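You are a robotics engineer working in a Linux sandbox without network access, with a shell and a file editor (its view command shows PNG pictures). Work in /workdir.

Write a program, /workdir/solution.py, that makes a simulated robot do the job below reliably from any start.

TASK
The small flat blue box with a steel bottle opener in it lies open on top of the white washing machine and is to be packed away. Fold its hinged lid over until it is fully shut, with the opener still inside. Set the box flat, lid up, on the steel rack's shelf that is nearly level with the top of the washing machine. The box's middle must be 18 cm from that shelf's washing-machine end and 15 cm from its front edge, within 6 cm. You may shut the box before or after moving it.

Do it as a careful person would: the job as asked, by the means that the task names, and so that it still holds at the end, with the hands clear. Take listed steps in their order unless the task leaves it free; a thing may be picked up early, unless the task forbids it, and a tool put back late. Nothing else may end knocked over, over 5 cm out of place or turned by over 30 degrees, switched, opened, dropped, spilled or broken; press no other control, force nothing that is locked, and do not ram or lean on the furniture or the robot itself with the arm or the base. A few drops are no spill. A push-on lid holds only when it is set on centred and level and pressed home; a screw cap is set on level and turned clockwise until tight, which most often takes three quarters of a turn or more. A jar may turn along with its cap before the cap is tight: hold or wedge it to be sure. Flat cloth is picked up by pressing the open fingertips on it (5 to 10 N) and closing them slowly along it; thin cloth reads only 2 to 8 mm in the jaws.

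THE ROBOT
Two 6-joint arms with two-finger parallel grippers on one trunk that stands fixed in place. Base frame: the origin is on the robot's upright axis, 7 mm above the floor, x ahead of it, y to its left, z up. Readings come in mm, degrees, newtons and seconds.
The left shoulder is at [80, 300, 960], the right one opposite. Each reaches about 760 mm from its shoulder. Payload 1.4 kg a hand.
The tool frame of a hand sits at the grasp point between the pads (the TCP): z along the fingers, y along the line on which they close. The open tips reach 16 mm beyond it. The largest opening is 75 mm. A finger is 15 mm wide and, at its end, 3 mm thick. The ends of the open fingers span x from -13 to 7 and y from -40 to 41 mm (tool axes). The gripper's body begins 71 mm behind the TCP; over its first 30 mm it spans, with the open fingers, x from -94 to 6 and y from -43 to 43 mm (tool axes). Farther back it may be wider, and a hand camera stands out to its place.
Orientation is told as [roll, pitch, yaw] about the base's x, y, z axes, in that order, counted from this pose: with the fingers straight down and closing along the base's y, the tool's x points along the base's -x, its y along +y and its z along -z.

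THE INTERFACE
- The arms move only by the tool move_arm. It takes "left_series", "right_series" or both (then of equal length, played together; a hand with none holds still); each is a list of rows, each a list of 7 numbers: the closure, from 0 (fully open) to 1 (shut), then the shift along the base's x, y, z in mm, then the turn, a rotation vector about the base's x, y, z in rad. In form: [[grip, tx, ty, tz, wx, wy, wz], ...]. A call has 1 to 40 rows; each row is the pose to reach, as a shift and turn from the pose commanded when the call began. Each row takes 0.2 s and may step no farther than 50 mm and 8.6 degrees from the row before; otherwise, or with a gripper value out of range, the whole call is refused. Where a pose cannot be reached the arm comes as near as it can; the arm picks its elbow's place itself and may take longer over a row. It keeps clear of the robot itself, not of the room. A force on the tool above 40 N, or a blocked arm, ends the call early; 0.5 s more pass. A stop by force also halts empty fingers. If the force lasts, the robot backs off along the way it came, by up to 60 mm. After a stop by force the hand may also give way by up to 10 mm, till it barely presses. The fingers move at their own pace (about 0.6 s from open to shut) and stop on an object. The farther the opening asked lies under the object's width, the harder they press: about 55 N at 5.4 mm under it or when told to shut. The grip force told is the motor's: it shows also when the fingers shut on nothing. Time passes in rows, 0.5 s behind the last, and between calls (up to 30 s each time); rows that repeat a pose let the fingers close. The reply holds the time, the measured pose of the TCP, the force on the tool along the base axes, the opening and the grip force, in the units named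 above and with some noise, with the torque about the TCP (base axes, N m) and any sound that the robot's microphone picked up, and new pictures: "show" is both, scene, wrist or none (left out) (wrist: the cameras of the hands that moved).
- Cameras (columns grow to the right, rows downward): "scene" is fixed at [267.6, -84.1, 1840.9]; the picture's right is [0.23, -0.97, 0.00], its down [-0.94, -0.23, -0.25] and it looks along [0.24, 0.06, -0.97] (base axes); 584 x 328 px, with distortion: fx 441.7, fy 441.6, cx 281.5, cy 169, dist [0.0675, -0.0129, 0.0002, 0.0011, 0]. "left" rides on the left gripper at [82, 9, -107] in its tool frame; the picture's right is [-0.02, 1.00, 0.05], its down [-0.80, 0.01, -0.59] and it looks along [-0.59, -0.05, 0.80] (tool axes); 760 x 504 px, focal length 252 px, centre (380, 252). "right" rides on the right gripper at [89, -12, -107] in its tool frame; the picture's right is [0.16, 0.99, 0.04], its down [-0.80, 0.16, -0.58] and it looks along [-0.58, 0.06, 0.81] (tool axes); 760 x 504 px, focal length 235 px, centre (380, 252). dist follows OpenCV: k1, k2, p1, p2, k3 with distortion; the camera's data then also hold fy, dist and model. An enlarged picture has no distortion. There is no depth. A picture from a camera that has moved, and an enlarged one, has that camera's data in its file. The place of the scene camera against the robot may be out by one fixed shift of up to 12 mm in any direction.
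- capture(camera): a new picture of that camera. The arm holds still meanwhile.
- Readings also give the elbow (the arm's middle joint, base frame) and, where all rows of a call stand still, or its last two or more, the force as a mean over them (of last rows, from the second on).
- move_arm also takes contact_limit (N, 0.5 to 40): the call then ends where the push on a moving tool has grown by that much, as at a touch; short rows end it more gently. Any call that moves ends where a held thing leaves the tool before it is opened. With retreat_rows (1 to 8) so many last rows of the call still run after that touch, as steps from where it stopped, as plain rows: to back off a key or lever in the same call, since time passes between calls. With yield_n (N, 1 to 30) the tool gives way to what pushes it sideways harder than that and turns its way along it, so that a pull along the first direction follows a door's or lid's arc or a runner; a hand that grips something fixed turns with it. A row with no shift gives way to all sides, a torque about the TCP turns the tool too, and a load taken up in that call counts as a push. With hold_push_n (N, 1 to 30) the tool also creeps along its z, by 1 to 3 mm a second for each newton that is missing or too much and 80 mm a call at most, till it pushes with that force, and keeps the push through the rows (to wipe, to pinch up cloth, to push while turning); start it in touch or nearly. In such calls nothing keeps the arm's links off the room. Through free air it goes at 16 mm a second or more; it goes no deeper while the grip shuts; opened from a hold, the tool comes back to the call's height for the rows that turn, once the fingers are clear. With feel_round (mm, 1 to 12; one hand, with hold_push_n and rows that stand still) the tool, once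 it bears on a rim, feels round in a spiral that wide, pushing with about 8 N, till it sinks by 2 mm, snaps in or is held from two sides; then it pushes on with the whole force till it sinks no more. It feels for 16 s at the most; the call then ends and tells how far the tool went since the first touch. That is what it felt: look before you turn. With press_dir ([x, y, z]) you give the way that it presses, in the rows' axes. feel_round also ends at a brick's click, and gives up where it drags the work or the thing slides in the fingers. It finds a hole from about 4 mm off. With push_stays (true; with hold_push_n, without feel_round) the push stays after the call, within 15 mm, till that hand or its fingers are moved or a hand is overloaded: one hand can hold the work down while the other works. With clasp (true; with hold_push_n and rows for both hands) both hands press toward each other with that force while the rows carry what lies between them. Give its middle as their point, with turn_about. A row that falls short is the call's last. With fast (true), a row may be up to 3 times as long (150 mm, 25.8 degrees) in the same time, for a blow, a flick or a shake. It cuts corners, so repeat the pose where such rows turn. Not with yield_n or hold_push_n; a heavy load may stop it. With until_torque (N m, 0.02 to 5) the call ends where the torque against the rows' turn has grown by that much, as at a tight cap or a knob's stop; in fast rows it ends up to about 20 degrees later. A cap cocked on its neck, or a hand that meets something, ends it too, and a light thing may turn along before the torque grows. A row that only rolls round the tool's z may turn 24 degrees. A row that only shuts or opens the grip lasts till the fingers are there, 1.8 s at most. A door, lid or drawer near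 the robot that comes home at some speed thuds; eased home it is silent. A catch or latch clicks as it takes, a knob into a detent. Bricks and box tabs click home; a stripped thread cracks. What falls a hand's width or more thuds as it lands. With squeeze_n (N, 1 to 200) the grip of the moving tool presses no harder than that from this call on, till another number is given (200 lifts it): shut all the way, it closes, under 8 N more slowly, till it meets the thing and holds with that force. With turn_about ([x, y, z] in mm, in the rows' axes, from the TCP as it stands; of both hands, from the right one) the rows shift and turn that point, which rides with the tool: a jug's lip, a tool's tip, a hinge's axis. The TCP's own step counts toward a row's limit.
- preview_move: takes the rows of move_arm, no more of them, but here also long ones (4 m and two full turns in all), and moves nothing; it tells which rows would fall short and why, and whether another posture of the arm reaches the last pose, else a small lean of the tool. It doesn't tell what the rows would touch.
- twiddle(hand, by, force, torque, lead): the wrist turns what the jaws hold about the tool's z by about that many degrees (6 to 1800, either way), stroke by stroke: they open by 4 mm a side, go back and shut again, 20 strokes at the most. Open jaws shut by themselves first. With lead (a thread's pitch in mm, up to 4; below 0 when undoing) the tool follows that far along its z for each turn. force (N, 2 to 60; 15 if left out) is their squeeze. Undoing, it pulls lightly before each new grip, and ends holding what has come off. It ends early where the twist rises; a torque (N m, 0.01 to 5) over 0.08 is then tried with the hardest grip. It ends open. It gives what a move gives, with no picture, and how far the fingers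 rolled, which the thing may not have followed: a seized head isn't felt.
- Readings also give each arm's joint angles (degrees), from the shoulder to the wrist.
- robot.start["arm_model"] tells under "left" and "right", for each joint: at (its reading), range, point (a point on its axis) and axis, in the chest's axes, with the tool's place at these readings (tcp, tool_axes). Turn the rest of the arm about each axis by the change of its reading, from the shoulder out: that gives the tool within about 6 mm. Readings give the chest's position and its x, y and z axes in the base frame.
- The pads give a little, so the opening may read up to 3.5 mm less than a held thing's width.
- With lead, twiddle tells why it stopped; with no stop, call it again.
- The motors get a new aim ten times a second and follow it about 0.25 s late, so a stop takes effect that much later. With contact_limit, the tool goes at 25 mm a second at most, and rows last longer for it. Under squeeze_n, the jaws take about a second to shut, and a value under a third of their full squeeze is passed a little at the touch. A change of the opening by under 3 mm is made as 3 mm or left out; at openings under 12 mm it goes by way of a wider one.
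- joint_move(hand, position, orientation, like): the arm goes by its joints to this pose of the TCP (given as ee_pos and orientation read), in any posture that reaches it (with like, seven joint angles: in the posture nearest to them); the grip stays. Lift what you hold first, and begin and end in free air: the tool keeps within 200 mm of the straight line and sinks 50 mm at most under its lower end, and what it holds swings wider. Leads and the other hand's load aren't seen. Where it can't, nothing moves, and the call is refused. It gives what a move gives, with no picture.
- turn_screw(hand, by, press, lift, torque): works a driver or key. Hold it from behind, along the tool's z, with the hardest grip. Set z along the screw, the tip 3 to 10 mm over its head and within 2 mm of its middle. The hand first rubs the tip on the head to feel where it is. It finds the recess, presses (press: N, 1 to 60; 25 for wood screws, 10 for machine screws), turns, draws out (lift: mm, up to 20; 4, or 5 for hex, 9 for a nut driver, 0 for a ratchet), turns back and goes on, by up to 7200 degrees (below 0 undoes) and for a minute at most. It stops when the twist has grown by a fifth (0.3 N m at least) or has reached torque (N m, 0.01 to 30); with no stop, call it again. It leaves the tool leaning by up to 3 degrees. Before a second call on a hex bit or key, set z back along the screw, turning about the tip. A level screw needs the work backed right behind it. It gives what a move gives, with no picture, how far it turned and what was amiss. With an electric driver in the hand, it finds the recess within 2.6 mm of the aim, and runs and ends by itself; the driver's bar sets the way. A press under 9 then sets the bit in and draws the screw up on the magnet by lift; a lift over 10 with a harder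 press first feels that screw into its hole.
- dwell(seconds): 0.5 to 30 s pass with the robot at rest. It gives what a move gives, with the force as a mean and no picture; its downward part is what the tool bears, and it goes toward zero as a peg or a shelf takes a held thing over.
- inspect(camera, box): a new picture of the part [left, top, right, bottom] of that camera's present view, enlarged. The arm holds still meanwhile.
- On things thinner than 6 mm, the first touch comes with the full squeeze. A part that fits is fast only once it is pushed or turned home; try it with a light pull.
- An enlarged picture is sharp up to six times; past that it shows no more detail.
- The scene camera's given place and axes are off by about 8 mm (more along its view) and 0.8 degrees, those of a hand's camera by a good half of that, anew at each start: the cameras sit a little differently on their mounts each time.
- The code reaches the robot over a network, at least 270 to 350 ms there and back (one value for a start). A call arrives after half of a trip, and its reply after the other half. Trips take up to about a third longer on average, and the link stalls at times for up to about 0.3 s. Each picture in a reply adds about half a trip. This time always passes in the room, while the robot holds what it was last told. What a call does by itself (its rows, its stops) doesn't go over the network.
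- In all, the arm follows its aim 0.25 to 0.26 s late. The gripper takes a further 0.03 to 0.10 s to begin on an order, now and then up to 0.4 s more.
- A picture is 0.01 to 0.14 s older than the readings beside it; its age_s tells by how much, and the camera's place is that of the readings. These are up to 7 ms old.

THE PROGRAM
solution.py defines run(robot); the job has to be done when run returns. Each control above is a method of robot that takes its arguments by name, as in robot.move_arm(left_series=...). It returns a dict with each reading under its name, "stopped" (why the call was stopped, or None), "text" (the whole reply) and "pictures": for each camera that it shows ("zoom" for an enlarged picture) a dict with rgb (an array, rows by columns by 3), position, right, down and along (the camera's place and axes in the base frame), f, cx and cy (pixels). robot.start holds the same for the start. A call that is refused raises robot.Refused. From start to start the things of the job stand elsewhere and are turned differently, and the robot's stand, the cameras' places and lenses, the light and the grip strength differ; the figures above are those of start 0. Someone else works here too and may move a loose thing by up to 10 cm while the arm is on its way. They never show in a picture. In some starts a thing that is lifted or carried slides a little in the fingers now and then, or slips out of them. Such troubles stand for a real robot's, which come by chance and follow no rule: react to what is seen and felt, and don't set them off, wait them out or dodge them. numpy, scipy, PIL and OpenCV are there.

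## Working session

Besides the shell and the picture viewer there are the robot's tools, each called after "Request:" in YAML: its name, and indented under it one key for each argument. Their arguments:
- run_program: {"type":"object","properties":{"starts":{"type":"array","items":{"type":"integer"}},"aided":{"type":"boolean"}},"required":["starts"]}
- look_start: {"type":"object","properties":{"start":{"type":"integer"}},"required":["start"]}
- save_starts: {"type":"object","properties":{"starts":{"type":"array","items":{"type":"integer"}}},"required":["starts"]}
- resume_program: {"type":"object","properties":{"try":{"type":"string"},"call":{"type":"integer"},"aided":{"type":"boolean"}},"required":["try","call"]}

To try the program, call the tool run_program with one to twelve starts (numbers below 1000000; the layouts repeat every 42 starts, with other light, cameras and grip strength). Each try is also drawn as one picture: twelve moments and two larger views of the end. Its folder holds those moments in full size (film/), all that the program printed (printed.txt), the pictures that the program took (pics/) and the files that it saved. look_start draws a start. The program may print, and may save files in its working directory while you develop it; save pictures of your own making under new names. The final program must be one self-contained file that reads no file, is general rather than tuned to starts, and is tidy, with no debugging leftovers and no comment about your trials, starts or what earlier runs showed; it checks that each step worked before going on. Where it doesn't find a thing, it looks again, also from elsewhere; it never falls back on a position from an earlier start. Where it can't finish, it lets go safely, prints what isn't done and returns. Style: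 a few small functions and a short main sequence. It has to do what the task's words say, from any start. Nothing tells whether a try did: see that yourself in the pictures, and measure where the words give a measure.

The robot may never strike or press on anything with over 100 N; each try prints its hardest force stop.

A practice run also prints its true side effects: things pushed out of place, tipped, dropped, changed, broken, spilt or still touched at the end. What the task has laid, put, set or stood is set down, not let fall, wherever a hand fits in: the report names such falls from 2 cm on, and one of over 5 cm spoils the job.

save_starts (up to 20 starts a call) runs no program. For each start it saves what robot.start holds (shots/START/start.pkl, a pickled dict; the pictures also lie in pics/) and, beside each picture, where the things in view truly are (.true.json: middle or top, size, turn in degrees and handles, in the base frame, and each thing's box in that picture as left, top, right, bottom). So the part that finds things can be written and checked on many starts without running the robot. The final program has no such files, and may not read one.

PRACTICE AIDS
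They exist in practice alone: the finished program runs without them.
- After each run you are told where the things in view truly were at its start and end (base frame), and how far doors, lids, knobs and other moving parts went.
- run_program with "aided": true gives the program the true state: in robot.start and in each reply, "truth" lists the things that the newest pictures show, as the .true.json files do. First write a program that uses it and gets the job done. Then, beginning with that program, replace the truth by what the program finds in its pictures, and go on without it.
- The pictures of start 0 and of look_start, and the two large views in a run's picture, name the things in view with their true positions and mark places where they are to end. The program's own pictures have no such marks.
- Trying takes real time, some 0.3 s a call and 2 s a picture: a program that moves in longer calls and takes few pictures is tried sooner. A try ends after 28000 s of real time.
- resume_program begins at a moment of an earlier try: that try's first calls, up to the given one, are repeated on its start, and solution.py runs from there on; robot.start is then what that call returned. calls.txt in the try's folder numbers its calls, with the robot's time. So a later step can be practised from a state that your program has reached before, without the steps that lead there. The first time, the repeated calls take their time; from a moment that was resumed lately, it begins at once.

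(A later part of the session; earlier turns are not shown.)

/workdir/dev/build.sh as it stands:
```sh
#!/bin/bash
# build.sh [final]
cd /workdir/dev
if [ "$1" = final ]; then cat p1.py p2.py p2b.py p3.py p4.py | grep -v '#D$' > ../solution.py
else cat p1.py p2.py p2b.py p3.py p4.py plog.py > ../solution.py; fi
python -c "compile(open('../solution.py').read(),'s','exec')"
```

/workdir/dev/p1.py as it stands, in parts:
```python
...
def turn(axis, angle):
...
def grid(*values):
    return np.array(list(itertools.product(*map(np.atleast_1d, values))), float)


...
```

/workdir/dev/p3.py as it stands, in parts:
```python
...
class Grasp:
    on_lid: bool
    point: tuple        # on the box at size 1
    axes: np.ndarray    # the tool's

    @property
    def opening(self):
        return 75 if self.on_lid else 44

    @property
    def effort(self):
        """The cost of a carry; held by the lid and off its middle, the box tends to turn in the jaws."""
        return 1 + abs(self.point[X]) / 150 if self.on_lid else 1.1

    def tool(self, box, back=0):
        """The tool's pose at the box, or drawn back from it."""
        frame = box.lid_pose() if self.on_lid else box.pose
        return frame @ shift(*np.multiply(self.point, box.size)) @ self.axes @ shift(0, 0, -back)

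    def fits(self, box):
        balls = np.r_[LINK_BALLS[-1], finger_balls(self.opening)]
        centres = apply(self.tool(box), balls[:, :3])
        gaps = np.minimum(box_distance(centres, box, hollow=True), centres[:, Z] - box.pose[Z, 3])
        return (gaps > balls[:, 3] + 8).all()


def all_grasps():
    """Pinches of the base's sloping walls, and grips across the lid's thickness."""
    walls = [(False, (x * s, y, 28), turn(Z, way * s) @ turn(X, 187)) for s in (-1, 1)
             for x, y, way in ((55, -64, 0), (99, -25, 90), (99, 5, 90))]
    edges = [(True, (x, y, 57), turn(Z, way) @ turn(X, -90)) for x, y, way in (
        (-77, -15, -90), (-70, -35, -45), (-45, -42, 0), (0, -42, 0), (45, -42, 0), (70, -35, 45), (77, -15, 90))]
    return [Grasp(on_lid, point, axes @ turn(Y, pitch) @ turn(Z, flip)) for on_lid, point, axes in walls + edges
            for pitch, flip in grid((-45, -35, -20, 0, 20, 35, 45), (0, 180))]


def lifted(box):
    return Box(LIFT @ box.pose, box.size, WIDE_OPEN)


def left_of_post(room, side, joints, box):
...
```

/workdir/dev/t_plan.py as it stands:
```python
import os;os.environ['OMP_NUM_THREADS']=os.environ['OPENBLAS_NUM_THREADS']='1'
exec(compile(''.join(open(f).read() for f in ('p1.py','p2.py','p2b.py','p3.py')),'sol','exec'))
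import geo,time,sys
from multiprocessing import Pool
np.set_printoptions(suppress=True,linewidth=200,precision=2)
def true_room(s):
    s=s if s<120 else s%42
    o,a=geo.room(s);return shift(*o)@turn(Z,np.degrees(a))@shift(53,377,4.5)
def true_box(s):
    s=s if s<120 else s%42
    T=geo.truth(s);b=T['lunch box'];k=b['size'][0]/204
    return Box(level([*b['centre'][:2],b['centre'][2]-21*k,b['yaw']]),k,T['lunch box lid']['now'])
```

```bash
cd /workdir/dev && cat p2.py p2b.py plog.py
```

```text
# ---------------------------------------------------------------- seeing

def shot(reply, camera):
    """A camera's picture, with how far its data may be off: by shifts, and by turns about a pivot."""
    picture = reply["pictures"][camera]
    if camera not in SIDES:
        return {**picture, "errors": np.repeat([9, 0.6], 3), "pivot": picture["position"], "fingers": []}
    tool, pad = tool_pose(camera, joints_of(camera, reply)), reply[camera + "_gripper_width"] / 2
    finger = np.r_[grid((-13, 7), pad, 16), grid((-75, 5), (pad, pad + 28), (-50, -80))]
    return {**picture, "errors": np.repeat([7, 2.5], 3), "pivot": tool[:3, 3],
            "fingers": [apply(tool, finger * [1, sign, 1]) for sign in (-1, 1)]}


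def project(picture, points):
    """The pixels at which points show."""
    x, y, depth = ((points - picture["position"]) @ picture[a] for a in ("right", "down", "along"))
    x, y = x / np.maximum(depth, 1), y / np.maximum(depth, 1)
    k1, k2 = picture.get("dist", (0, 0))[:2]
    r2 = np.minimum(x * x + y * y, 2)
    scale = picture["f"] * (1 + k1 * r2 + k2 * r2 * r2)
    return np.stack([picture["cx"] + scale * x, picture["cy"] + scale * y], -1)


def rays(picture, pixels):
    sideways = (pixels - [picture["cx"], picture["cy"]]) / picture["f"]
    return sideways @ np.array([picture["right"], picture["down"]]) + picture["along"]


def camera_error(picture, shares):
    """How things seem moved where a camera is off by these shares of its errors."""
    x, y, z, roll, pitch, yaw = picture["errors"] * shares
    return shift(x, y, z) @ about(picture["pivot"], turn(X, roll) @ turn(Y, pitch) @ turn(Z, yaw))


def furniture_marks():
    """Points on the furniture, each with what shows there: an edge along x, y or z, or else
    something light (+) or dark (-)."""
    marks = [grid(range(-45, 60, 20), range(-670, -80, 45), MACHINE_TOP, 0, 0, 0, 0.5),
             grid(range(-45, 400, 25), (-120, -100, -88), MACHINE_TOP, 0, 0, 0, 0.5),
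             grid(range(-45, 400, 25), (-72, -60, -45), MACHINE_TOP, 0, 0, 0, -0.5),
             grid(-52, range(-670, -80, 20), MACHINE_SEAM, 0, 1, 0, 0)]
    for block, axis in itertools.product(FURNITURE, (X, Y, Z)):
        spans = [np.arange(*block[:, a], 20) if a == axis else block[:, a] for a in (X, Y, Z)]
        marks.append(grid(*spans, *np.eye(4)[axis]))
    marks = np.concatenate(marks)
    return marks[((marks[:, :3] > [-99, -700, -400]) & (marks[:, :3] < [520, 1000, 700])).all(1)]


MARKS = furniture_marks()


def marks_in_view(eye):
    """The marks on outlines and tops that the furniture leaves in view from a place in the room."""
    points = MARKS[:, None, None, :3]
    ends = (FURNITURE + [[0.01], [-0.01]] - points) / (eye - points + 1e-6)
    behind = np.where(np.isin(points[..., 0, Z], (0, MACHINE_SEAM, MACHINE_TOP)), 0, -0.01)
    return MARKS[(ends.min(2).max(-1).clip(behind) >= ends.max(2).min(-1).clip(None, 1)).all(1)]


class View:
    """What a picture shows of the furniture."""

    def __init__(self, picture):
        on_hand = bool(picture["fingers"])
        self.picture, self.slack = picture, 2 if on_hand else 1
        grey = cv2.GaussianBlur(np.log(np.float32(picture["rgb"]).mean(-1) + 15), (0, 0), 0.8)
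        down, right = np.gradient(grey)
        off = np.arctan2(down, right) - np.radians(np.arange(0, 181, 15), dtype="f")[:, None, None]
        edges = np.tanh(np.sqrt(np.hypot(down, right) / 0.08)) * (np.sin(off) ** 16 - 0.2)
        light = np.tanh((grey - np.percentile(grey, 88) + 0.4) / 0.3) * (not on_hand)
        self.sharp, self.soft = (np.array([cv2.GaussianBlur(m, (0, 0), blur) for m in (*edges, light)])
                                 for blur in (0.7, 10 if on_hand else 3.5))

    def pixels(self, marks, rooms):
        """Where marks show, and how far and which way a millimetre of their edge runs."""
        pixels = project(self.picture, apply(rooms, marks[:, :3]))
        return pixels, project(self.picture, apply(rooms, marks[:, :3] + marks[:, 3:6])) - pixels

    @staticmethod
    def evidence(maps, marks, pixels, run):
        """How well the picture bears out each mark."""
        layer = np.where(marks[:, 6], 13, np.degrees(np.arctan2(run[..., 1], run[..., 0])) % 180 / 15)
        length = np.minimum(3 * norm(run, axis=-1), 1.5) * (1 + (marks[:, Z] == MACHINE_TOP))
        found = map_coordinates(maps, np.broadcast_arrays(layer, pixels[..., 1], pixels[..., 0]), order=1)
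        return (marks[:, 6] + length) * found

    def scores(self, rooms, rough=False):
        maps, every = (self.soft, 3) if rough else (self.sharp, 1)
        eyes, scores = apply(inv(rooms), self.picture["position"][None])[:, 0], np.zeros(len(rooms))
        for cell in np.unique(eyes // 80, axis=0):
            near = (eyes // 80 == cell).all(1)
            marks = marks_in_view(eyes[near].mean(0))[::every]
            scores[near] = self.evidence(maps, marks, *self.pixels(marks, rooms[near])).sum(-1)
        return scores

    def nearest_edges(self, room, reach):
        """Pairs the room's edges with the picture's. Gives a function: their offsets for a room."""
        marks = marks_in_view(apply(inv(room), self.picture["position"]))
        marks = marks[marks[:, 6] == 0]
        pixels, run = self.pixels(marks, room)
        along = run / (norm(run, axis=1, keepdims=True) + 1e-9)
        across, steps = along[:, ::-1] * [1, -1], np.arange(-reach, reach + 0.1, 1 / 3)[:, None]
        pixels = pixels + self.slack * steps[..., None] * across
        found = np.mean([self.evidence(self.sharp, marks, pixels + k * along, run) for k in range(-4, 5, 2)], 0)
        found *= np.exp(-(steps / reach) ** 2 / 2)
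        clear = np.flatnonzero(found.max(0) > 0.15)
        points, pixels, across = marks[clear, :3], pixels[found.argmax(0)[clear], clear], across[clear]
        return lambda room: ((project(self.picture, apply(room, points)) - pixels) * across).sum(1) / self.slack


def fit_room(views, guess):
    """Moves the room, and each camera within its errors, till the edges meet.
    Gives a score, the room's frame and the scene camera's error."""
    def poses(x):
        room = level(place_of(guess) * [1, 1, 0, 1] + [0, 0, SHELF_HEIGHT, 0] + x[:4] * [99, 99, 10, 9])
        return room, [camera_error(view.picture, e) for view, e in zip(views, x[4:].reshape(-1, 6))]

    def costs(x, reach, edges):
        room, errors = poses(x)
        off = np.concatenate([offsets(error @ room) for offsets, error in zip(edges, errors)])
        return np.r_[off / np.hypot(1, 3 * off / reach), (2 + reach / 2) * x]

    x = np.zeros(4 + 6 * len(views))
    room, errors = poses(x)
    for reach in (14, 11, 8, 6, 4, 3):
        edges = [view.nearest_edges(error @ room, reach) for view, error in zip(views, errors)]
        x = least_squares(costs, x, args=(reach, edges), max_nfev=5).x
        room, errors = poses(x)
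    score = sum(view.scores(error @ room[None])[0] for view, error in zip(views, errors))
    return score - x @ x, room, errors[0]


def refit_room(views, fit, tries):
    """The best of a fit and of new ones that begin close to it."""
    for _ in range(tries):
        fit = max(fit, fit_room(views, fit[1] @ level(RNG.normal(0, [8, 8, 0, 2]))), key=itemgetter(0))
    return fit


def find_room(pictures):
    """Tries every way in which the robot could stand within reach of the goal.
    Gives a score, the room's frame and the scene camera's error."""
    views = [View(picture) for picture in pictures]
    stands = level(grid(range(-700, -200, 20), range(-400, 250, 20), -SHELF_HEIGHT, range(-66, 67, 3)))
    shoulders = apply(stands, grid(80, (-300, 300), SHELF_HEIGHT))
    rooms = inv(stands[(shoulders[..., X] < -60).all(1) & (norm(shoulders - GOAL, axis=2) < 760).any(1)])
    scores, fits = sum(view.slack ** 0.5 * view.scores(rooms, rough=True) for view in views), []
    for _ in range(10):
        room = rooms[scores.argmax()]
        scores[norm((rooms - room) * [400, 0, 0, 1], axis=(1, 2)) < 40] = -np.inf
        fits.append(refit_room(views, fit_room(views, room), 2))
    return refit_room(views, max(fits, key=itemgetter(0)), 10)


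def blue_outline(picture, room):
    """The sharp edges of the deep blue patches over the washing machine and the shelf."""
    colour = np.log(cv2.GaussianBlur(np.float32(picture["rgb"]), (0, 0), 0.8) + 10)
    blue = colour[..., 2] - colour[..., :2].mean(-1)
    blue -= np.median(blue[blue < np.percentile(blue, 25) + 0.15])
    mask = cv2.dilate(np.uint8(cv2.blur(blue, (3, 3)) > 0.43), np.ones((9, 9))) * (blue > 0.3)
    _, labels, stats, middles = cv2.connectedComponentsWithStats(
        cv2.morphologyEx(mask, cv2.MORPH_OPEN, np.ones((3, 3))))
    spots = apply(inv(room), picture["position"] + rays(picture, middles) * np.arange(150, 1500, 20)[:, None, None])
    areas = stats[:, cv2.CC_STAT_AREA] * (abs(spots - [220, -50, 130]) < [300, 600, 130]).all(-1).any(0)
    areas[0] = 0
    if areas.max() < 150:
        raise Setback("the box is not in view")
    mask = np.uint8(areas[labels] > areas.max() / 8)
    pixels = np.concatenate(cv2.findContours(mask, cv2.RETR_EXTERNAL, cv2.CHAIN_APPROX_NONE)[0])
    pixels = pixels[((pixels > 1) & (pixels < np.array(mask.shape[::-1]) - 2)).all(-1)]
    step = cv2.morphologyEx(blue, cv2.MORPH_GRADIENT, np.ones((5, 5)))[pixels[:, 1], pixels[:, 0]]
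    pixels = pixels[step > np.percentile(step, 80) / 3]
    return pixels[::len(pixels) // 300 + 1].astype(float)


def shell(*rings):
    """Points on a tray with round corners; each ring is its inset and its height."""
    angles = np.radians(grid((0, 90, 180, 270), np.linspace(1, 89, 5)).sum(1))
    out = np.c_[np.cos(angles), np.sin(angles)]
    centres = np.sign(out) * [HALF_LENGTH - CORNER, HALF_WIDTH - CORNER]
    loops = [np.c_[centres + out * (CORNER - inset), 0 * angles + z] for inset, z in rings]
    return np.concatenate([along(np.r_[loop, loop[:1]], np.arange(64) / 64) for loop in loops])


SHELLS = shell((10, 0), (8, 2), (0, RIM)), shell((0, RIM + 1), (0, 58), (4, 68), (14, TOP))
KNUCKLES = HINGE + [grid((36 * s, 76 * s), (-3, 3), (-3, 3)) for s in (-1, 1)]


class Outline:
    """What a picture shows of the box."""

    def __init__(self, picture, room):
        self.picture, self.pixels = picture, blue_outline(picture, room)
        self.pixels = self.pixels[self.outside(picture["fingers"]) > 8]
        if len(self.pixels) < 30:
            raise Setback("the box is hidden")

    def centred(self, box):
        """The box, slid level till it shows in the middle of the outline."""
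        eye, height = self.picture["position"], box.pose[Z, 3] + RIM

        def spot(pixels):
            ray = rays(self.picture, (pixels.min(0) + pixels.max(0)) / 2)
            return eye + ray * (height - eye[Z]) / min(ray[Z], -0.01)

        box = replace(box, pose=shift(*(spot(self.pixels) - box.pose[:3, 3])[:2], 0) @ box.pose)
        off = spot(self.pixels) - spot(project(self.picture, np.concatenate(box.points(*SHELLS))))
        return replace(box, pose=shift(*off) @ box.pose)

    def outside(self, solids):
        """By how many pixels each pixel lies outside the silhouette of convex solids."""
        distance = np.full(len(self.pixels), 999.)
        for points in solids:
            points = points[(points - self.picture["position"]) @ self.picture["along"] > 15]
            if len(points) > 7:
                hull = project(self.picture, points)
                hull = hull[cv2.convexHull(np.float32(hull), returnPoints=False)[:, 0]]
                normals = (np.roll(hull, -1, 0) - hull)[:, ::-1] * [1, -1]
                normals /= norm(normals, axis=1, keepdims=True)
                distance = np.minimum(distance, (self.pixels @ normals.T - (normals * hull).sum(1)).max(1))
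        return distance

    def offsets(self, box):
        """How far each pixel lies outside the box's silhouette, roughly in mm."""
        scale = norm(box.pose[:3, 3] - self.picture["position"]) / self.picture["f"]
        solids = *box.points(*SHELLS), *apply(box.pose, KNUCKLES * box.size)
        return (self.outside(solids) + 0.6) * min(1.5, scale)

    def misfit(self, box):
        return np.sqrt(abs(self.offsets(box))).mean()


@dataclass
class Sighting:
    box: Box
    error: np.ndarray   # the last camera's
    match: float        # the share of the blue outlines that lies on the box's
    stray: float        # the share that lies well outside it

    @property
    def score(self):
        return self.match - self.stray


def fit_box(outlines, guess, spread):
    """Fits the box to outlines. spread: how far x, y, z, yaw, size and lid may be from the guess."""
    def sight(x):
        change = x[:6] * spread
        box = Box(level(place_of(guess.pose) + change[:4]), guess.size + change[4], guess.lid + change[5])
        errors = [camera_error(o.picture, e) for o, e in zip(outlines, x[6:].reshape(-1, 6))]
        offsets = [o.offsets(replace(box, pose=error @ box.pose)) for o, error in zip(outlines, errors)]
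        return box, errors[-1], np.concatenate(offsets)

    def costs(x, reach):
        off = sight(x)[2]
        return np.r_[off / np.hypot(1, off / np.where(off > 0, reach, reach / 3)), (2 + reach / 4) * x]

    x = np.zeros(6 + 6 * len(outlines))
    for reach in (40, 12, 4):
        x = least_squares(costs, x, args=(reach,), max_nfev=8, ftol=3e-3).x
    box, error, off = sight(x)
    return Sighting(box, error, np.mean(abs(off) < 2), np.mean(off > 9))


def best_sighting(outlines, guesses):
    """The best fit from these guesses, and its lead over all that are unlike it."""
    fits = [fit_box(outlines, guess, [99, 99, 4, 30, 0.05, 3]) for guess in guesses]
    best = max(fits, key=attrgetter("score"))
    return best, best.score - max([fit.score for fit in fits if not fit.box.is_like(best.box)], default=0)


def search_box(outlines, room, last):
    """Finds the box wherever it stands and however it is turned. Shut, it looks alike from both
    sides, so then its hinge is taken to face as it did when last seen."""
    guesses = []
    for height, lid, yaw in grid((0, MACHINE_TOP), LID_RESTS, range(0, 360, 15)):
        box = Box(level([0, 0, room[Z, 3] + height, yaw]), 1.03, lid)
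        boxes = [outline.centred(box) for outline in outlines]
        supported = ((inv(room) @ boxes[0].pose)[Y, 3] + 40) * (1 if height else -1) < 30
        if supported and (lid > AJAR or last and last.pose[:, Y] @ box.pose[:, Y] > 0):
            guesses.append((sum(o.misfit(b) for o, b in zip(outlines, boxes)), boxes[0]))
    guesses.sort(key=itemgetter(0))
    return best_sighting(outlines, [guess for _, guess in guesses[:12]])


def track_box(outline, last, doubt):
    """Finds the box as it was last, unless it shows clearly better with its lid at another angle,
    or within a hand's breadth of that place."""
    def fit(guess, doubt):
        return fit_box([outline], guess, [doubt, doubt, 3, doubt / 3, 0.002, 2])

    sighting = fit(last, doubt)
    others = [fit(replace(last, lid=lid), doubt) for lid in LID_RESTS]
    if sighting.score < 0.45 or not sighting.box.is_like(last):
        moves = level(grid(range(-105, 106, 35), range(-105, 106, 35), 0, (-20, 0, 20)))
        guesses = sorted((replace(last, pose=last.pose @ move) for move in moves), key=outline.misfit)
        others += [fit(guess, 36) for guess in guesses[:5]]
    other = max(others, key=attrgetter("score"))
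    return other if other.score > sighting.score + 0.12 else sighting


# ---- dev logging
np.set_printoptions(suppress=True, linewidth=220, precision=1)
LOG = open("log.txt", "w")
STATE = {}
def log(*a): print(*a, file=LOG, flush=True)
class LogRobot:
    def __init__(self, r): self.r = r; self.start = r.start; self.Refused = r.Refused; self.n = 0; self.see(r.start)
    def see(self, r):
        for t in r.get("truth") or []: STATE[t["name"]] = t
    def __getattr__(self, name):
        def f(**k):
            r = getattr(self.r, name)(**k); self.n += 1; self.see(r); STATE["n"] = self.n; STATE["t"] = r.get("time", STATE.get("t"))
            return r
        return f
def log_robot(r): return LogRobot(r)
def tbox():
    b = STATE.get("lunch box")
    if not b: return None
    k = max(b["size"]) / 204
    return Box(level([*b["centre"][:2], b["centre"][2] - 21 * k, b["yaw"]]), k, STATE["lunch box lid"]["now"])
def terr(box):
    t = tbox()
    if t is None: return ""
    d = place_of(box.pose) - place_of(t.pose); d[3] = wrap(d[3])
    return f"ERR {d} size {100*(box.size-t.size):.1f} lid {box.lid-t.lid:.1f} tilt {STATE['lunch box'].get('tilt')}"
import pickle
DUMP = open("dump.pkl", "wb")
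def log_setback(s):
    log("SETBACK", str(s)[:120]); STATE["sb"] = STATE.get("sb", 0) + 1
    return STATE["sb"] >= 4
def log_move(arm, rows):
    r = arm.reply
    pickle.dump((STATE["n"], arm.side, rows, arm.joints, arm.opening, tbox() and vars(tbox()), arm.width, STATE.get('lunch box', {}).get('tilt'), r.get('heard')), DUMP); DUMP.flush()
    extra = [l for l in r["text"].splitlines() if not l.startswith(("left_", "right_", "time", "chest", "truth", "left joints", "right joints", "stop", "heard"))]
    log(f"  {STATE['n']} t{r['time']:.0f} {arm.side[0]} n{len(rows)} lag {(arm.tool - tool_pose(arm.side, arm.aim))[:3, 3]} dq {arm.joints - arm.aim} F {np.array(r[arm.side + '_wrist_force']).round()} w {arm.width}", r.get("heard", ""), (r["stopped"] or "")[:110], str(extra)[:300] if extra else "")
def log_room(job): log("room", place_of(job.room), "box", job.box and (place_of(inv(job.room) @ job.box.pose), terr(job.box)))
def log_box(job, tag, s):
    log(STATE.get("n"), tag, place_of(inv(job.room) @ s.box.pose), f"size {s.box.size:.3f} lid {s.box.lid:.0f} match {s.match:.2f} stray {s.stray:.2f}", terr(s.box))
def log_leg(job, l): log("LEG", l.side, "lid" if l.grasp.on_lid else "wall", np.array(l.grasp.point), f"{l.cost:.2f}", place_of(inv(job.room) @ l.target.pose), "q", joints_for(l.side, l.grasp.tool(job.box)))
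def log_true(job, tag, box, arm=None, q=None):
    if tbox() is not None and tag in ("lifted", "over"):
        job.robot.capture(camera=arm.side)
    log(STATE.get("n"), tag, terr(box), "" if arm is None else (arm.tool - tool_pose(arm.side, q))[:3, 3])
def log_step(job, step): return step
```

```bash
cd /workdir/dev && cat t_12.py; cat t_12b.py; cat mock.py; cat rep.py; cat lg
```

```text
from t_plan import *
s=int(sys.argv[1])
def one(k):
    rng=np.random.default_rng(s+100*k)
    room=true_room(s)@level(rng.normal(0,[6,6,3,.7]));b=true_box(s);b=replace(b,pose=b.pose@level(rng.normal(0,[5,5,2,1])),lid=105)
    t=time.time();T=Transfers(room,b.size);o=f'{k} {time.time()-t:.0f}s'
    for i in range(5):
        L=T.next_legs(b)
        if not L: return o+f' none; taking {T.costs_at(b).min():.2f}'
        l=L[0];p=place_of(inv(room)@l.target.pose);g=[j for j,(sd,gr) in enumerate(T.grips) if sd==l.side and gr is l.grasp][0]
        o+=f" |{l.cost:.1f} {l.side[0]}{'lid' if l.grasp.on_lid else 'wall'}{l.grasp.point[0]} ({T.costs_at(b)[g].min():.1f},{T.costs_at(l.target)[g].min():.1f}) {p[[0,1,3]].round().astype(int).tolist()}".replace(', ',',')
        b=l.target
        if norm(p[:3]-GOAL)<20 and shutting_risk(room,b)<.6: return o
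    return o
for o in Pool(2).imap(one,range(int(sys.argv[2]))): print(o,flush=True)
from t_plan import *
room=true_room(12)
for lid in (75,105):
    b=replace(true_box(12),lid=lid);out=[]
    walls=[(False,(x,y,z),turn(Z,w)@turn(X,187+lean)) for x,y,w in ((55,-64,0),(65,-64,0),(72,-64,0),(80,-64,10),(85,-62,25),(99,-25,90)) for z in (28,32) for lean in (0,)]
    edges=[(True,(x,y,57),turn(Z,w)@turn(X,-90)) for x,y,w in ((70,-35,45),(77,-15,90),(77,10,90),(82,-15,90))]
    for (ol,pt,ax),(pitch,flip) in itertools.product(walls+edges,grid((-65,-55,-45,-35,-20,0,20,35,45,55,65),(0,180))):
        g=Grasp(ol,pt,ax@turn(Y,pitch)@turn(Z,flip))
        if not g.fits(b): continue
        r=[]
        for dx in (0,15,30):
            c=replace(b,pose=room@shift(dx,0,0)@inv(room)@b.pose)
            q=joints_for('right',np.array([g.tool(c),g.tool(c,STANDOFF),g.tool(lifted(c))]));r.append(arm_risk(room,'right',q,g.opening).max())
            if not dx:q0=q[0]
        if r[0]<1.5: print(lid,pt,pitch,flip,np.array(r),q0.round())
# kinematic dry run of the whole program: mock.py [layouts]
import os;os.environ['OMP_NUM_THREADS']=os.environ['OPENBLAS_NUM_THREADS']='1'
src=''.join(l for f in ('p1.py','p2.py','p2b.py','p3.py','p4.py') for l in open(f) if not l.rstrip().endswith('#D'))
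exec(compile(src,'sol','exec'))
exec(open('t_plan.py').read().split("'exec'))")[1])
G={}
def say(*a): G['out']+=' '+' '.join(map(str,a))
def send(self,postures):
    postures=np.clip(postures,LIMITS[0]+1,LIMITS[1]-1);q=postures[-1];self.aim=q;G['rows']+=len(postures)+4
    r=arm_risk(G['room'],self.side,postures,0);G['risk']=max(G['risk'],r.max())
    if r.max()>.45: import traceback;say('!',[f.name for f in traceback.extract_stack()][-3],str(postures[r.argmax()].round().astype(int).tolist()).replace(' ',''))
    self.reply={**self.reply,self.side+'_joint angles':np.insert(q*np.where([1,0,0,0,1,1],-SIDES[self.side],1)+[0,0,0,0,90,0],2,0),'text':''}
Arm.send=send
def holds(a,g): return True
def find_room(r): return 0,G["room"],np.eye(4)
def sight(b): return Sighting(b,np.eye(4),1,0)
def search_box(o,room,last): return sight(last or G['box']),1
def track_box(o,last,d): return sight(last)
Job.scene_outline=Job.hand_outline=scene_close_up=lambda *a:None
_pl=press_lid
def press_lid(job): job.arms['left'].clicked=True;_pl(job)
_bs=begin_stroke
def begin_stroke(job,s): say(f's{s.side[0]}{s.risk:.1f}');return _bs(job,s)
_cb=carry_box
def carry_box(job,l):
    held=inv(l.grasp.tool(lifted(job.box)))@lifted(job.box).pose;P=(inv(job.room)@tool_pose(l.side,l.path)@held)[:,:3,3];p=place_of(inv(job.room)@l.target.pose)
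    say(f"|{l.side[0]}{'lid' if l.grasp.on_lid else 'wall'}{abs(l.grasp.point[0])}{' FRONT'*int(P[:,0].min()<0)}",str(p[[0,1,3]].round().astype(int).tolist()).replace(' ',''));_cb(job,l)
class R: Refused=KeyError
def one(s):
    t=time.time();rng=np.random.default_rng(s+int(os.environ.get('SEED',0)))
    room=true_room(s)@level(rng.normal(0,[6,6,3,.7]));b=true_box(s);b=replace(b,pose=b.pose@level(rng.normal(0,[5,5,2,1])))
    G.update(room=room,box=b,out=str(s),risk=0,rows=0);r=R();r.start=geo.start(s)
    import builtins;p=builtins.print;builtins.print=say
    try: run(r)
    finally: builtins.print=p
    return G['out'][:260]+f" risk {G['risk']:.2f} {G['rows']/5:.0f}s ({time.time()-t:.0f})"
if __name__=='__main__':
    for o in Pool(2).imap(one,map(int,sys.argv[1:]) if sys.argv[1:] else range(42)): print(o,flush=True)
# rep.py RUNPREFIX [-v starts] : compact summary
import sys,glob,re,pickle
from t_plan import *
def load(d):
    f=open(d+'/dump.pkl','rb');L=[]
    while True:
        try:L.append(pickle.load(f))
        except EOFError:return L
if __name__=='__main__':
  for d in sorted(glob.glob(f'/workdir/runs/{sys.argv[1]}_*'),key=lambda d:int(d.split('start')[1])):
    s=int(d.split('start')[1]);T=open(d+'/log.txt').read().splitlines();L=load(d)
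    room=np.array(re.search(r'\[(.*?)\]',T[0])[1].split(),float)
    b=L[-1][5] if L else None
    print(s,'roomerr',(room-place_of(true_room(s))).round(1),'end',b and place_of(inv(true_room(s))@b['pose']).round(),b and b['lid'],'legs',[l.split()[1][0]+l.split()[2] for l in T if l.startswith('LEG')],'min match',min([float(m) for l in T if 'close' in l for m in re.findall(r'match (\S+)',l)],default=0))
    for a,c in zip(L,L[1:]):
        if not (a[5] and c[5]): continue
        dp=place_of(inv(a[5]['pose'])@c[5]['pose']);dl=c[5]['lid']-a[5]['lid']
        held=lambda e:e[4]==0 and e[6]>.8
        if not held(a) and not held(c) and (norm(dp[:3])>6 or abs(dp[3])>4): print('   moved free at call',c[0],dp.round(),'lid',round(dl))
        if held(a) and not held(c) and (norm(dp[:3])>10 or abs(dp[3])>6): print('   at release',c[0],dp.round(),'tilt',a[7])
        if held(a) and held(c) and abs(c[7]-a[7])>4: print('   tilt',c[0],a[7],c[7])
        if c[8] and c[8]!='click': print('   heard',c[0],c[8])
    print('  ',[l for l in T if l.startswith('force')],end='\n') if '-f' in sys.argv else 0
#!/bin/bash
sed -E 's/ +/ /g; s/\[ /[/g; s/ size -?[0-9.]+ lid (-?[0-9.]+) tilt/ \1 t/; s/([0-9])\.[0-9]?([] ])/\1\2/g' | cut -c1-170
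```

```bash
cd /workdir/dev && python - <<'E'
s=open('p3.py').read()
s=s.replace("((55, -64, 0), (99, -25, 90), (99, 5, 90))","((55, -64, 0), (72, -64, 0), (99, -25, 90), (99, 5, 90))")
s=s.replace("""held by the lid and off its middle, the box tends to turn in the jaws.\"\"\"
        return 1 + abs(self.point[X]) / 150 if self.on_lid else 1.1""","""held off its middle, the box tends to turn in the jaws.\"\"\"
        x, y, _ = np.abs(self.point)
        return 1 + x / 150 if self.on_lid else 1.1 + 0.4 * (min(x, y) > 60)""")
open('p3.py','w').write(s)
E
grep -n "def effort" -A5 p3.py; time python t_12.py 12 8
```

```text
141:    def effort(self):
142-        """The cost of a carry; held off its middle, the box tends to turn in the jaws."""
143-        x, y, _ = np.abs(self.point)
144-        return 1 + x / 150 if self.on_lid else 1.1 + 0.4 * (min(x, y) > 60)
145-
146-    def tool(self, box, back=0):
0 5s |6.2 rwall72 (0.2,0.2) [120,-150,-150] |4.2 lwall-99 (0.5,0.3) [340,250,-15] |2.0 llid0 (0.1,0.1) [162,150,-15]
1 5s |7.1 rwall72 (0.5,0.1) [120,-150,-150] |4.8 lwall-99 (0.8,0.3) [295,205,-30] |2.4 llid0 (0.1,0.2) [162,150,-15]
2 4s |6.1 rwall72 (0.2,0.1) [120,-150,-150] |4.1 lwall-99 (0.4,0.3) [340,295,0] |2.1 llid0 (0.1,0.1) [162,150,0]
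3 5s |6.0 rwall72 (0.4,0.2) [120,-150,-150] |3.9 lwall-99 (0.4,0.3) [340,250,-15] |1.9 llid0 (0.1,0.1) [162,138,0]
4 4s |6.3 rwall72 (0.4,0.1) [120,-150,-150] |4.1 lwall-99 (0.5,0.3) [340,250,-15] |2.0 llid0 (0.1,0.1) [162,138,0]
5 4s |6.3 rwall72 (0.3,0.2) [120,-150,-150] |4.2 lwall-99 (0.6,0.3) [340,205,-15] |2.0 llid0 (0.1,0.0) [162,138,0]
6 4s |6.0 rwall72 (0.2,0.2) [120,-150,-150] |4.0 lwall-99 (0.5,0.3) [340,295,0] |1.9 llid0 (0.1,0.0) [162,138,0]
7 4s |6.9 rwall55 (0.4,0.4) [120,-150,-150] |4.8 lwall-99 (0.6,0.3) [340,205,-15] |2.6 llid0 (0.1,0.1) [162,138,0]
real	0m25.751s
user	0m48.165s
sys	0m0.931s
```

```bash
cd /workdir/dev && python - <<'E'
s=open('p3.py').read()
a=s.index("    @property\n    def effort");b=s.index("    def tool(self, box, back=0)")
s=s[:a]+s[b:]
s=s.replace("    axes: np.ndarray    # the tool's\n","    axes: np.ndarray    # the tool's\n    effort: float       # the cost of a carry; held off its middle, the box tends to turn in the jaws\n")
a=s.index("def all_grasps");b=s.index("def lifted")
s=s[:a]+'''def all_grasps():
    """Pinches of the base's sloping walls, and grips across the lid's thickness."""
    walls = [(False, (x * s, y, 28), turn(Z, way * s) @ turn(X, 187), effort)
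             for x, y, way, effort in ((55, -64, 0, 1.1), (72, -64, 0, 1.5), (99, -25, 90, 1.1), (99, 5, 90, 1.1))
             for s in (-1, 1)]
    edges = [(True, (x * s, y, 57), turn(Z, way * s) @ turn(X, -90), 1 + x / 150)
             for x, y, way in ((0, -42, 0), (45, -42, 0), (70, -35, 45), (77, -15, 90))
             for s in ((-1, 1) if x else (1,))]
    return [Grasp(on_lid, point, axes @ turn(Y, pitch) @ turn(Z, flip), effort)
            for on_lid, point, axes, effort in walls + edges
            for pitch, flip in grid((-45, -35, -20, 0, 20, 35, 45), (0, 180))]


'''+s[b:]
open('p3.py','w').write(s)
E
./build.sh; SEED=100 python mock.py 12 41 6 16 38 1; SEED=200 python mock.py 12 41 6 16 38 1
```

```text
12 ! travel [17,26,94,60,0,16] sr0.0 |rwall72 [120,-150,-150] |lwall99 [295,205,-30] |lwall55 [162,150,-15] sl0.1 sl0.2 The box is packed away. risk 0.85 219s (30)
41 sl0.2 |llid0 [30,-240,120] |lwall99 [30,-195,-150] |lwall55 [75,-195,-75] |llid77 [150,150,-30] sl0.2 sl0.2 The box is packed away. risk 0.27 280s (33)
6 sl0.1 |lwall99 [30,-240,-135] |lwall55 [75,-195,-75] |llid77 [150,150,-30] sl0.1 sl0.2 The box is packed away. risk 0.27 228s (24)
16 sr0.0 |lwall72 [165,-150,-30] |llid0 [150,150,-15] sl0.1 sl0.2 The box is packed away. risk 0.30 190s (19)
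38 sl0.1 |lwall99 [120,-195,-60] |llid70 [150,150,-30] sl0.2 sl0.2 The box is packed away. risk 0.24 190s (19)
1 |lwall55 [120,-195,-60] |llid70 [150,150,-15] sl0.1 sl0.2 The box is packed away. risk 0.16 167s (13)
12 sr0.0 |rwall72 [120,-150,-150] |lwall99 [340,295,0] |lwall55 [162,150,0] sl0.1 sl0.2 The box is packed away. risk 0.22 225s (29)
41 sl0.2 |llid0 [30,-330,45] |rlid70 [30,-285,-15] |lwall55 [120,-195,-60] |llid70 [150,150,-15] sl0.1 sl0.2 The box is packed away. risk 0.36 320s (35)
6 sl0.0 |lwall99 [30,-240,-150] |lwall55 [30,-195,-90] |llid70 [150,150,-30] sl0.1 sl0.2 The box is packed away. risk 0.17 241s (24)
16 sl0.1 |lwall72 [165,-150,-30] |llid0 [150,150,-15] sl0.1 sl0.2 The box is packed away. risk 0.30 179s (19)
38 sl0.0 |lwall99 [120,-195,-60] |llid70 [150,150,-30] sl0.2 sl0.2 The box is packed away. risk 0.23 187s (18)
1 |lwall55 [120,-195,-60] |llid70 [150,150,-15] sl0.1 sl0.2 The box is packed away. risk 0.14 168s (14)
```

Request:
run_program:
  starts: [180,222,264,251,216,226]
  aided: true

```text
start 180: the program ran to its end; ended at 510 s after 152 calls; force stops 0; side effects: none; picture: runs/031_start180/film.png
truly, at the start (base frame, mm): lunch box middle [573.0, 222.0, 865.0], turned -109.0 degrees; lunch box lid middle [643.0, 198.0, 965.0], turned to 75.0 degrees (shut 0.0, open 105.0); bottle opener middle [545.0, 231.0, 850.0], turned -109.0 degrees; washing machine soap drawer middle [453.0, 158.0, 764.0], slid to 0.0 (shut 0.0, open 200.0); washing machine program dial middle [523.0, -32.0, 770.0], turned to 0.0 degrees (shut 0.0, open 315.0); washing machine start button middle [719.0, -203.0, 754.0], slid to -0.0 (shut 0.0, open 2.0)
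truly, at the end (base frame, mm): lunch box middle [267.0, 478.0, 795.0], turned 45.0 degrees; lunch box lid middle [269.0, 476.0, 840.0], turned to -0.0 degrees (shut 0.0, open 105.0); bottle opener middle [279.0, 469.0, 780.0], turned 17.0 degrees
truly, parts that move: lunch box lid turns from 0 (shut) to 105 (open) degrees: 75 at the start, -0 to 105 on the way, -0 at the end; washing machine soap drawer slides from 0 (shut) to 200 (open) mm: 0 at the start, 0 to 0 on the way, 0 at the end; washing machine program dial turns from 0 (shut) to 315 (open) degrees: 0 at the start, 0 to 0 on the way, 0 at the end; washing machine start button slides from 0 (shut) to 2 (open) mm: -0 at the start, -0 to -0 on the way, -0 at the end; blue hot box upper catch turns from 0 (shut) to 90 (open) degrees: -0 at the start, -0 to -0 on the way, -0 at the end
Looking again: the box is not in the jaws.
The box is packed away.

start 222: the program ran to its end; ended at 512 s after 147 calls; force stops 0; side effects: none; picture: runs/031_start222/film.png
truly, at the start (base frame, mm): lunch box middle [573.0, 222.0, 865.0], turned -109.0 degrees; lunch box lid middle [643.0, 198.0, 965.0], turned to 75.0 degrees (shut 0.0, open 105.0); bottle opener middle [545.0, 231.0, 850.0], turned -109.0 degrees; washing machine soap drawer middle [453.0, 158.0, 764.0], slid to 0.0 (shut 0.0, open 200.0); washing machine program dial middle [523.0, -32.0, 770.0], turned to 0.0 degrees (shut 0.0, open 315.0); washing machine start button middle [719.0, -203.0, 754.0], slid to -0.0 (shut 0.0, open 2.0)
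truly, at the end (base frame, mm): lunch box middle [268.0, 475.0, 795.0], turned -89.0 degrees; lunch box lid middle [265.0, 475.0, 840.0], turned to -0.0 degrees (shut 0.0, open 105.0)
truly, parts that move: lunch box lid turns from 0 (shut) to 105 (open) degrees: 75 at the start, -0 to 105 on the way, -0 at the end; washing machine soap drawer slides from 0 (shut) to 200 (open) mm: 0 at the start, 0 to 0 on the way, 0 at the end; washing machine program dial turns from 0 (shut) to 315 (open) degrees: 0 at the start, 0 to 0 on the way, 0 at the end; washing machine start button slides from 0 (shut) to 2 (open) mm: -0 at the start, -0 to -0 on the way, -0 at the end; washing machine power button slides from 0 (shut) to 2 (open) mm: -0 at the start, -0 to -0 on the way, -0 at the end; blue hot box upper catch turns from 0 (shut) to 90 (open) degrees: -0 at the start, -0 to -0 on the way, -0 at the end
Looking again: the box is not in the jaws.
Looking again: the box is not in the jaws.
Looking again: the box is not in view.
The box is packed away.

start 264: the program ran to its end; ended at 446 s after 131 calls; force stops 0; side effects: none; picture: runs/031_start264/film.png
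truly, at the start (base frame, mm): lunch box middle [573.0, 222.0, 865.0], turned -109.0 degrees; lunch box lid middle [643.0, 198.0, 965.0], turned to 75.0 degrees (shut 0.0, open 105.0); bottle opener middle [545.0, 231.0, 850.0], turned -109.0 degrees; washing machine soap drawer middle [453.0, 158.0, 764.0], slid to 0.0 (shut 0.0, open 200.0); washing machine program dial middle [523.0, -32.0, 770.0], turned to 0.0 degrees (shut 0.0, open 315.0); washing machine start button middle [719.0, -203.0, 754.0], slid to -0.0 (shut 0.0, open 2.0)
truly, at the end (base frame, mm): lunch box middle [278.0, 479.0, 795.0], turned 45.0 degrees; lunch box lid middle [279.0, 477.0, 840.0], turned to -0.0 degrees (shut 0.0, open 105.0); bottle opener middle [286.0, 488.0, 780.0], turned 2.0 degrees
truly, parts that move: lunch box lid turns from 0 (shut) to 105 (open) degrees: 75 at the start, -0 to 105 on the way, -0 at the end; washing machine soap drawer slides from 0 (shut) to 200 (open) mm: 0 at the start, 0 to 0 on the way, 0 at the end; washing machine program dial turns from 0 (shut) to 315 (open) degrees: 0 at the start, 0 to 0 on the way, 0 at the end; washing machine start button slides from 0 (shut) to 2 (open) mm: -0 at the start, -0 to -0 on the way, -0 at the end; washing machine power button slides from 0 (shut) to 2 (open) mm: -0 at the start, -0 to -0 on the way, -0 at the end; blue hot box upper catch turns from 0 (shut) to 90 (open) degrees: -0 at the start, -0 to -0 on the way, -0 at the end
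Looking again: the box has moved.
The box is packed away.

start 251: the program ran to its end; ended at 462 s after 137 calls; force stops 0; side effects: none; picture: runs/031_start251/film.png
truly, at the start (base frame, mm): lunch box middle [519.0, 237.0, 860.0], turned 132.0 degrees; lunch box lid middle [468.0, 191.0, 953.0], turned to 75.0 degrees (shut 0.0, open 105.0); washing machine soap drawer middle [450.0, 260.0, 760.0], slid to 0.0 (shut 0.0, open 200.0); bottle opener middle [541.0, 258.0, 846.0], turned 132.0 degrees; washing machine program dial middle [529.0, 74.0, 767.0], turned to 0.0 degrees (shut 0.0, open 315.0); washing machine power button middle [653.0, -20.0, 751.0], slid to -0.0 (shut 0.0, open 2.0)
truly, at the end (base frame, mm): lunch box middle [217.0, 575.0, 790.0], turned 16.0 degrees; lunch box lid middle [217.0, 573.0, 833.0], turned to -0.0 degrees (shut 0.0, open 105.0); bottle opener middle [241.0, 552.0, 776.0], turned 23.0 degrees
truly, parts that move: lunch box lid turns from 0 (shut) to 105 (open) degrees: 75 at the start, -0 to 105 on the way, -0 at the end; washing machine soap drawer slides from 0 (shut) to 200 (open) mm: 0 at the start, 0 to 0 on the way, 0 at the end; washing machine program dial turns from 0 (shut) to 315 (open) degrees: 0 at the start, 0 to 0 on the way, 0 at the end; washing machine power button slides from 0 (shut) to 2 (open) mm: -0 at the start, -0 to -0 on the way, -0 at the end; washing machine start button slides from 0 (shut) to 2 (open) mm: -0 at the start, -0 to -0 on the way, -0 at the end; washing machine door turns from 0 (shut) to 130 (open) degrees: 0 at the start, 0 to 0 on the way, 0 at the end; blue hot box upper catch turns from 0 (shut) to 90 (open) degrees: -0 at the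 start, -0 to -0 on the way, -0 at the end
The box is packed away.

start 216: the program ran to its end; ended at 369 s after 110 calls; force stops 0; side effects: none; picture: runs/031_start216/film.png
truly, at the start (base frame, mm): lunch box middle [566.0, 249.0, 870.0], turned -129.0 degrees; lunch box lid middle [623.0, 203.0, 969.0], turned to 75.0 degrees (shut 0.0, open 105.0); washing machine program dial middle [553.0, 59.0, 775.0], turned to 0.0 degrees (shut 0.0, open 315.0)
truly, at the end (base frame, mm): lunch box middle [293.0, 546.0, 800.0], turned 50.0 degrees; lunch box lid middle [295.0, 544.0, 845.0], turned to -0.0 degrees (shut 0.0, open 105.0); bottle opener middle [317.0, 527.0, 785.0], turned 50.0 degrees
truly, parts that move: lunch box lid turns from 0 (shut) to 105 (open) degrees: 75 at the start, -0 to 105 on the way, -0 at the end; washing machine program dial turns from 0 (shut) to 315 (open) degrees: 0 at the start, 0 to 0 on the way, 0 at the end; washing machine soap drawer slides from 0 (shut) to 200 (open) mm: 0 at the start, 0 to 0 on the way, 0 at the end; washing machine door turns from 0 (shut) to 130 (open) degrees: 0 at the start, 0 to 0 on the way, 0 at the end
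Looking again: the box has moved.
The box is packed away.

start 226: the program ran to its end; ended at 278 s after 87 calls; force stops 0; side effects: none; picture: runs/031_start226/film.png
truly, at the start (base frame, mm): lunch box middle [609.0, 152.0, 865.0], turned 11.0 degrees; lunch box lid middle [596.0, 217.0, 958.0], turned to 72.4 degrees (shut 0.0, open 105.0); washing machine soap drawer middle [499.0, 156.0, 764.0], slid to 0.0 (shut 0.0, open 200.0); washing machine program dial middle [544.0, -42.0, 771.0], turned to 0.0 degrees (shut 0.0, open 315.0); washing machine start button middle [716.0, -237.0, 755.0], slid to -0.0 (shut 0.0, open 2.0); bottle opener middle [615.0, 123.0, 850.0], turned 11.0 degrees; blue hot box upper catch middle [167.0, 331.0, 510.0], turned to -0.0 degrees (shut 0.0, open 90.0)
truly, at the end (base frame, mm): lunch box middle [378.0, 484.0, 795.0], turned 41.0 degrees; lunch box lid middle [380.0, 482.0, 837.0], turned to -0.0 degrees (shut 0.0, open 105.0); bottle opener middle [398.0, 462.0, 780.0], turned 41.0 degrees
truly, parts that move: lunch box lid turns from 0 (shut) to 105 (open) degrees: 72.4 at the start, -0 to 105 on the way, -0 at the end; washing machine soap drawer slides from 0 (shut) to 200 (open) mm: 0 at the start, 0 to 0 on the way, 0 at the end; washing machine program dial turns from 0 (shut) to 315 (open) degrees: 0 at the start, 0 to 0 on the way, 0 at the end; washing machine start button slides from 0 (shut) to 2 (open) mm: -0 at the start, -0 to -0 on the way, -0 at the end; blue hot box upper catch turns from 0 (shut) to 90 (open) degrees: -0 at the start, -0 to -0 on the way, -0 at the end; washing machine power button slides from 0 (shut) to 2 (open) mm: -0 at the start, -0 to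 -0 on the way, -0 at the end
The box is packed away.
```

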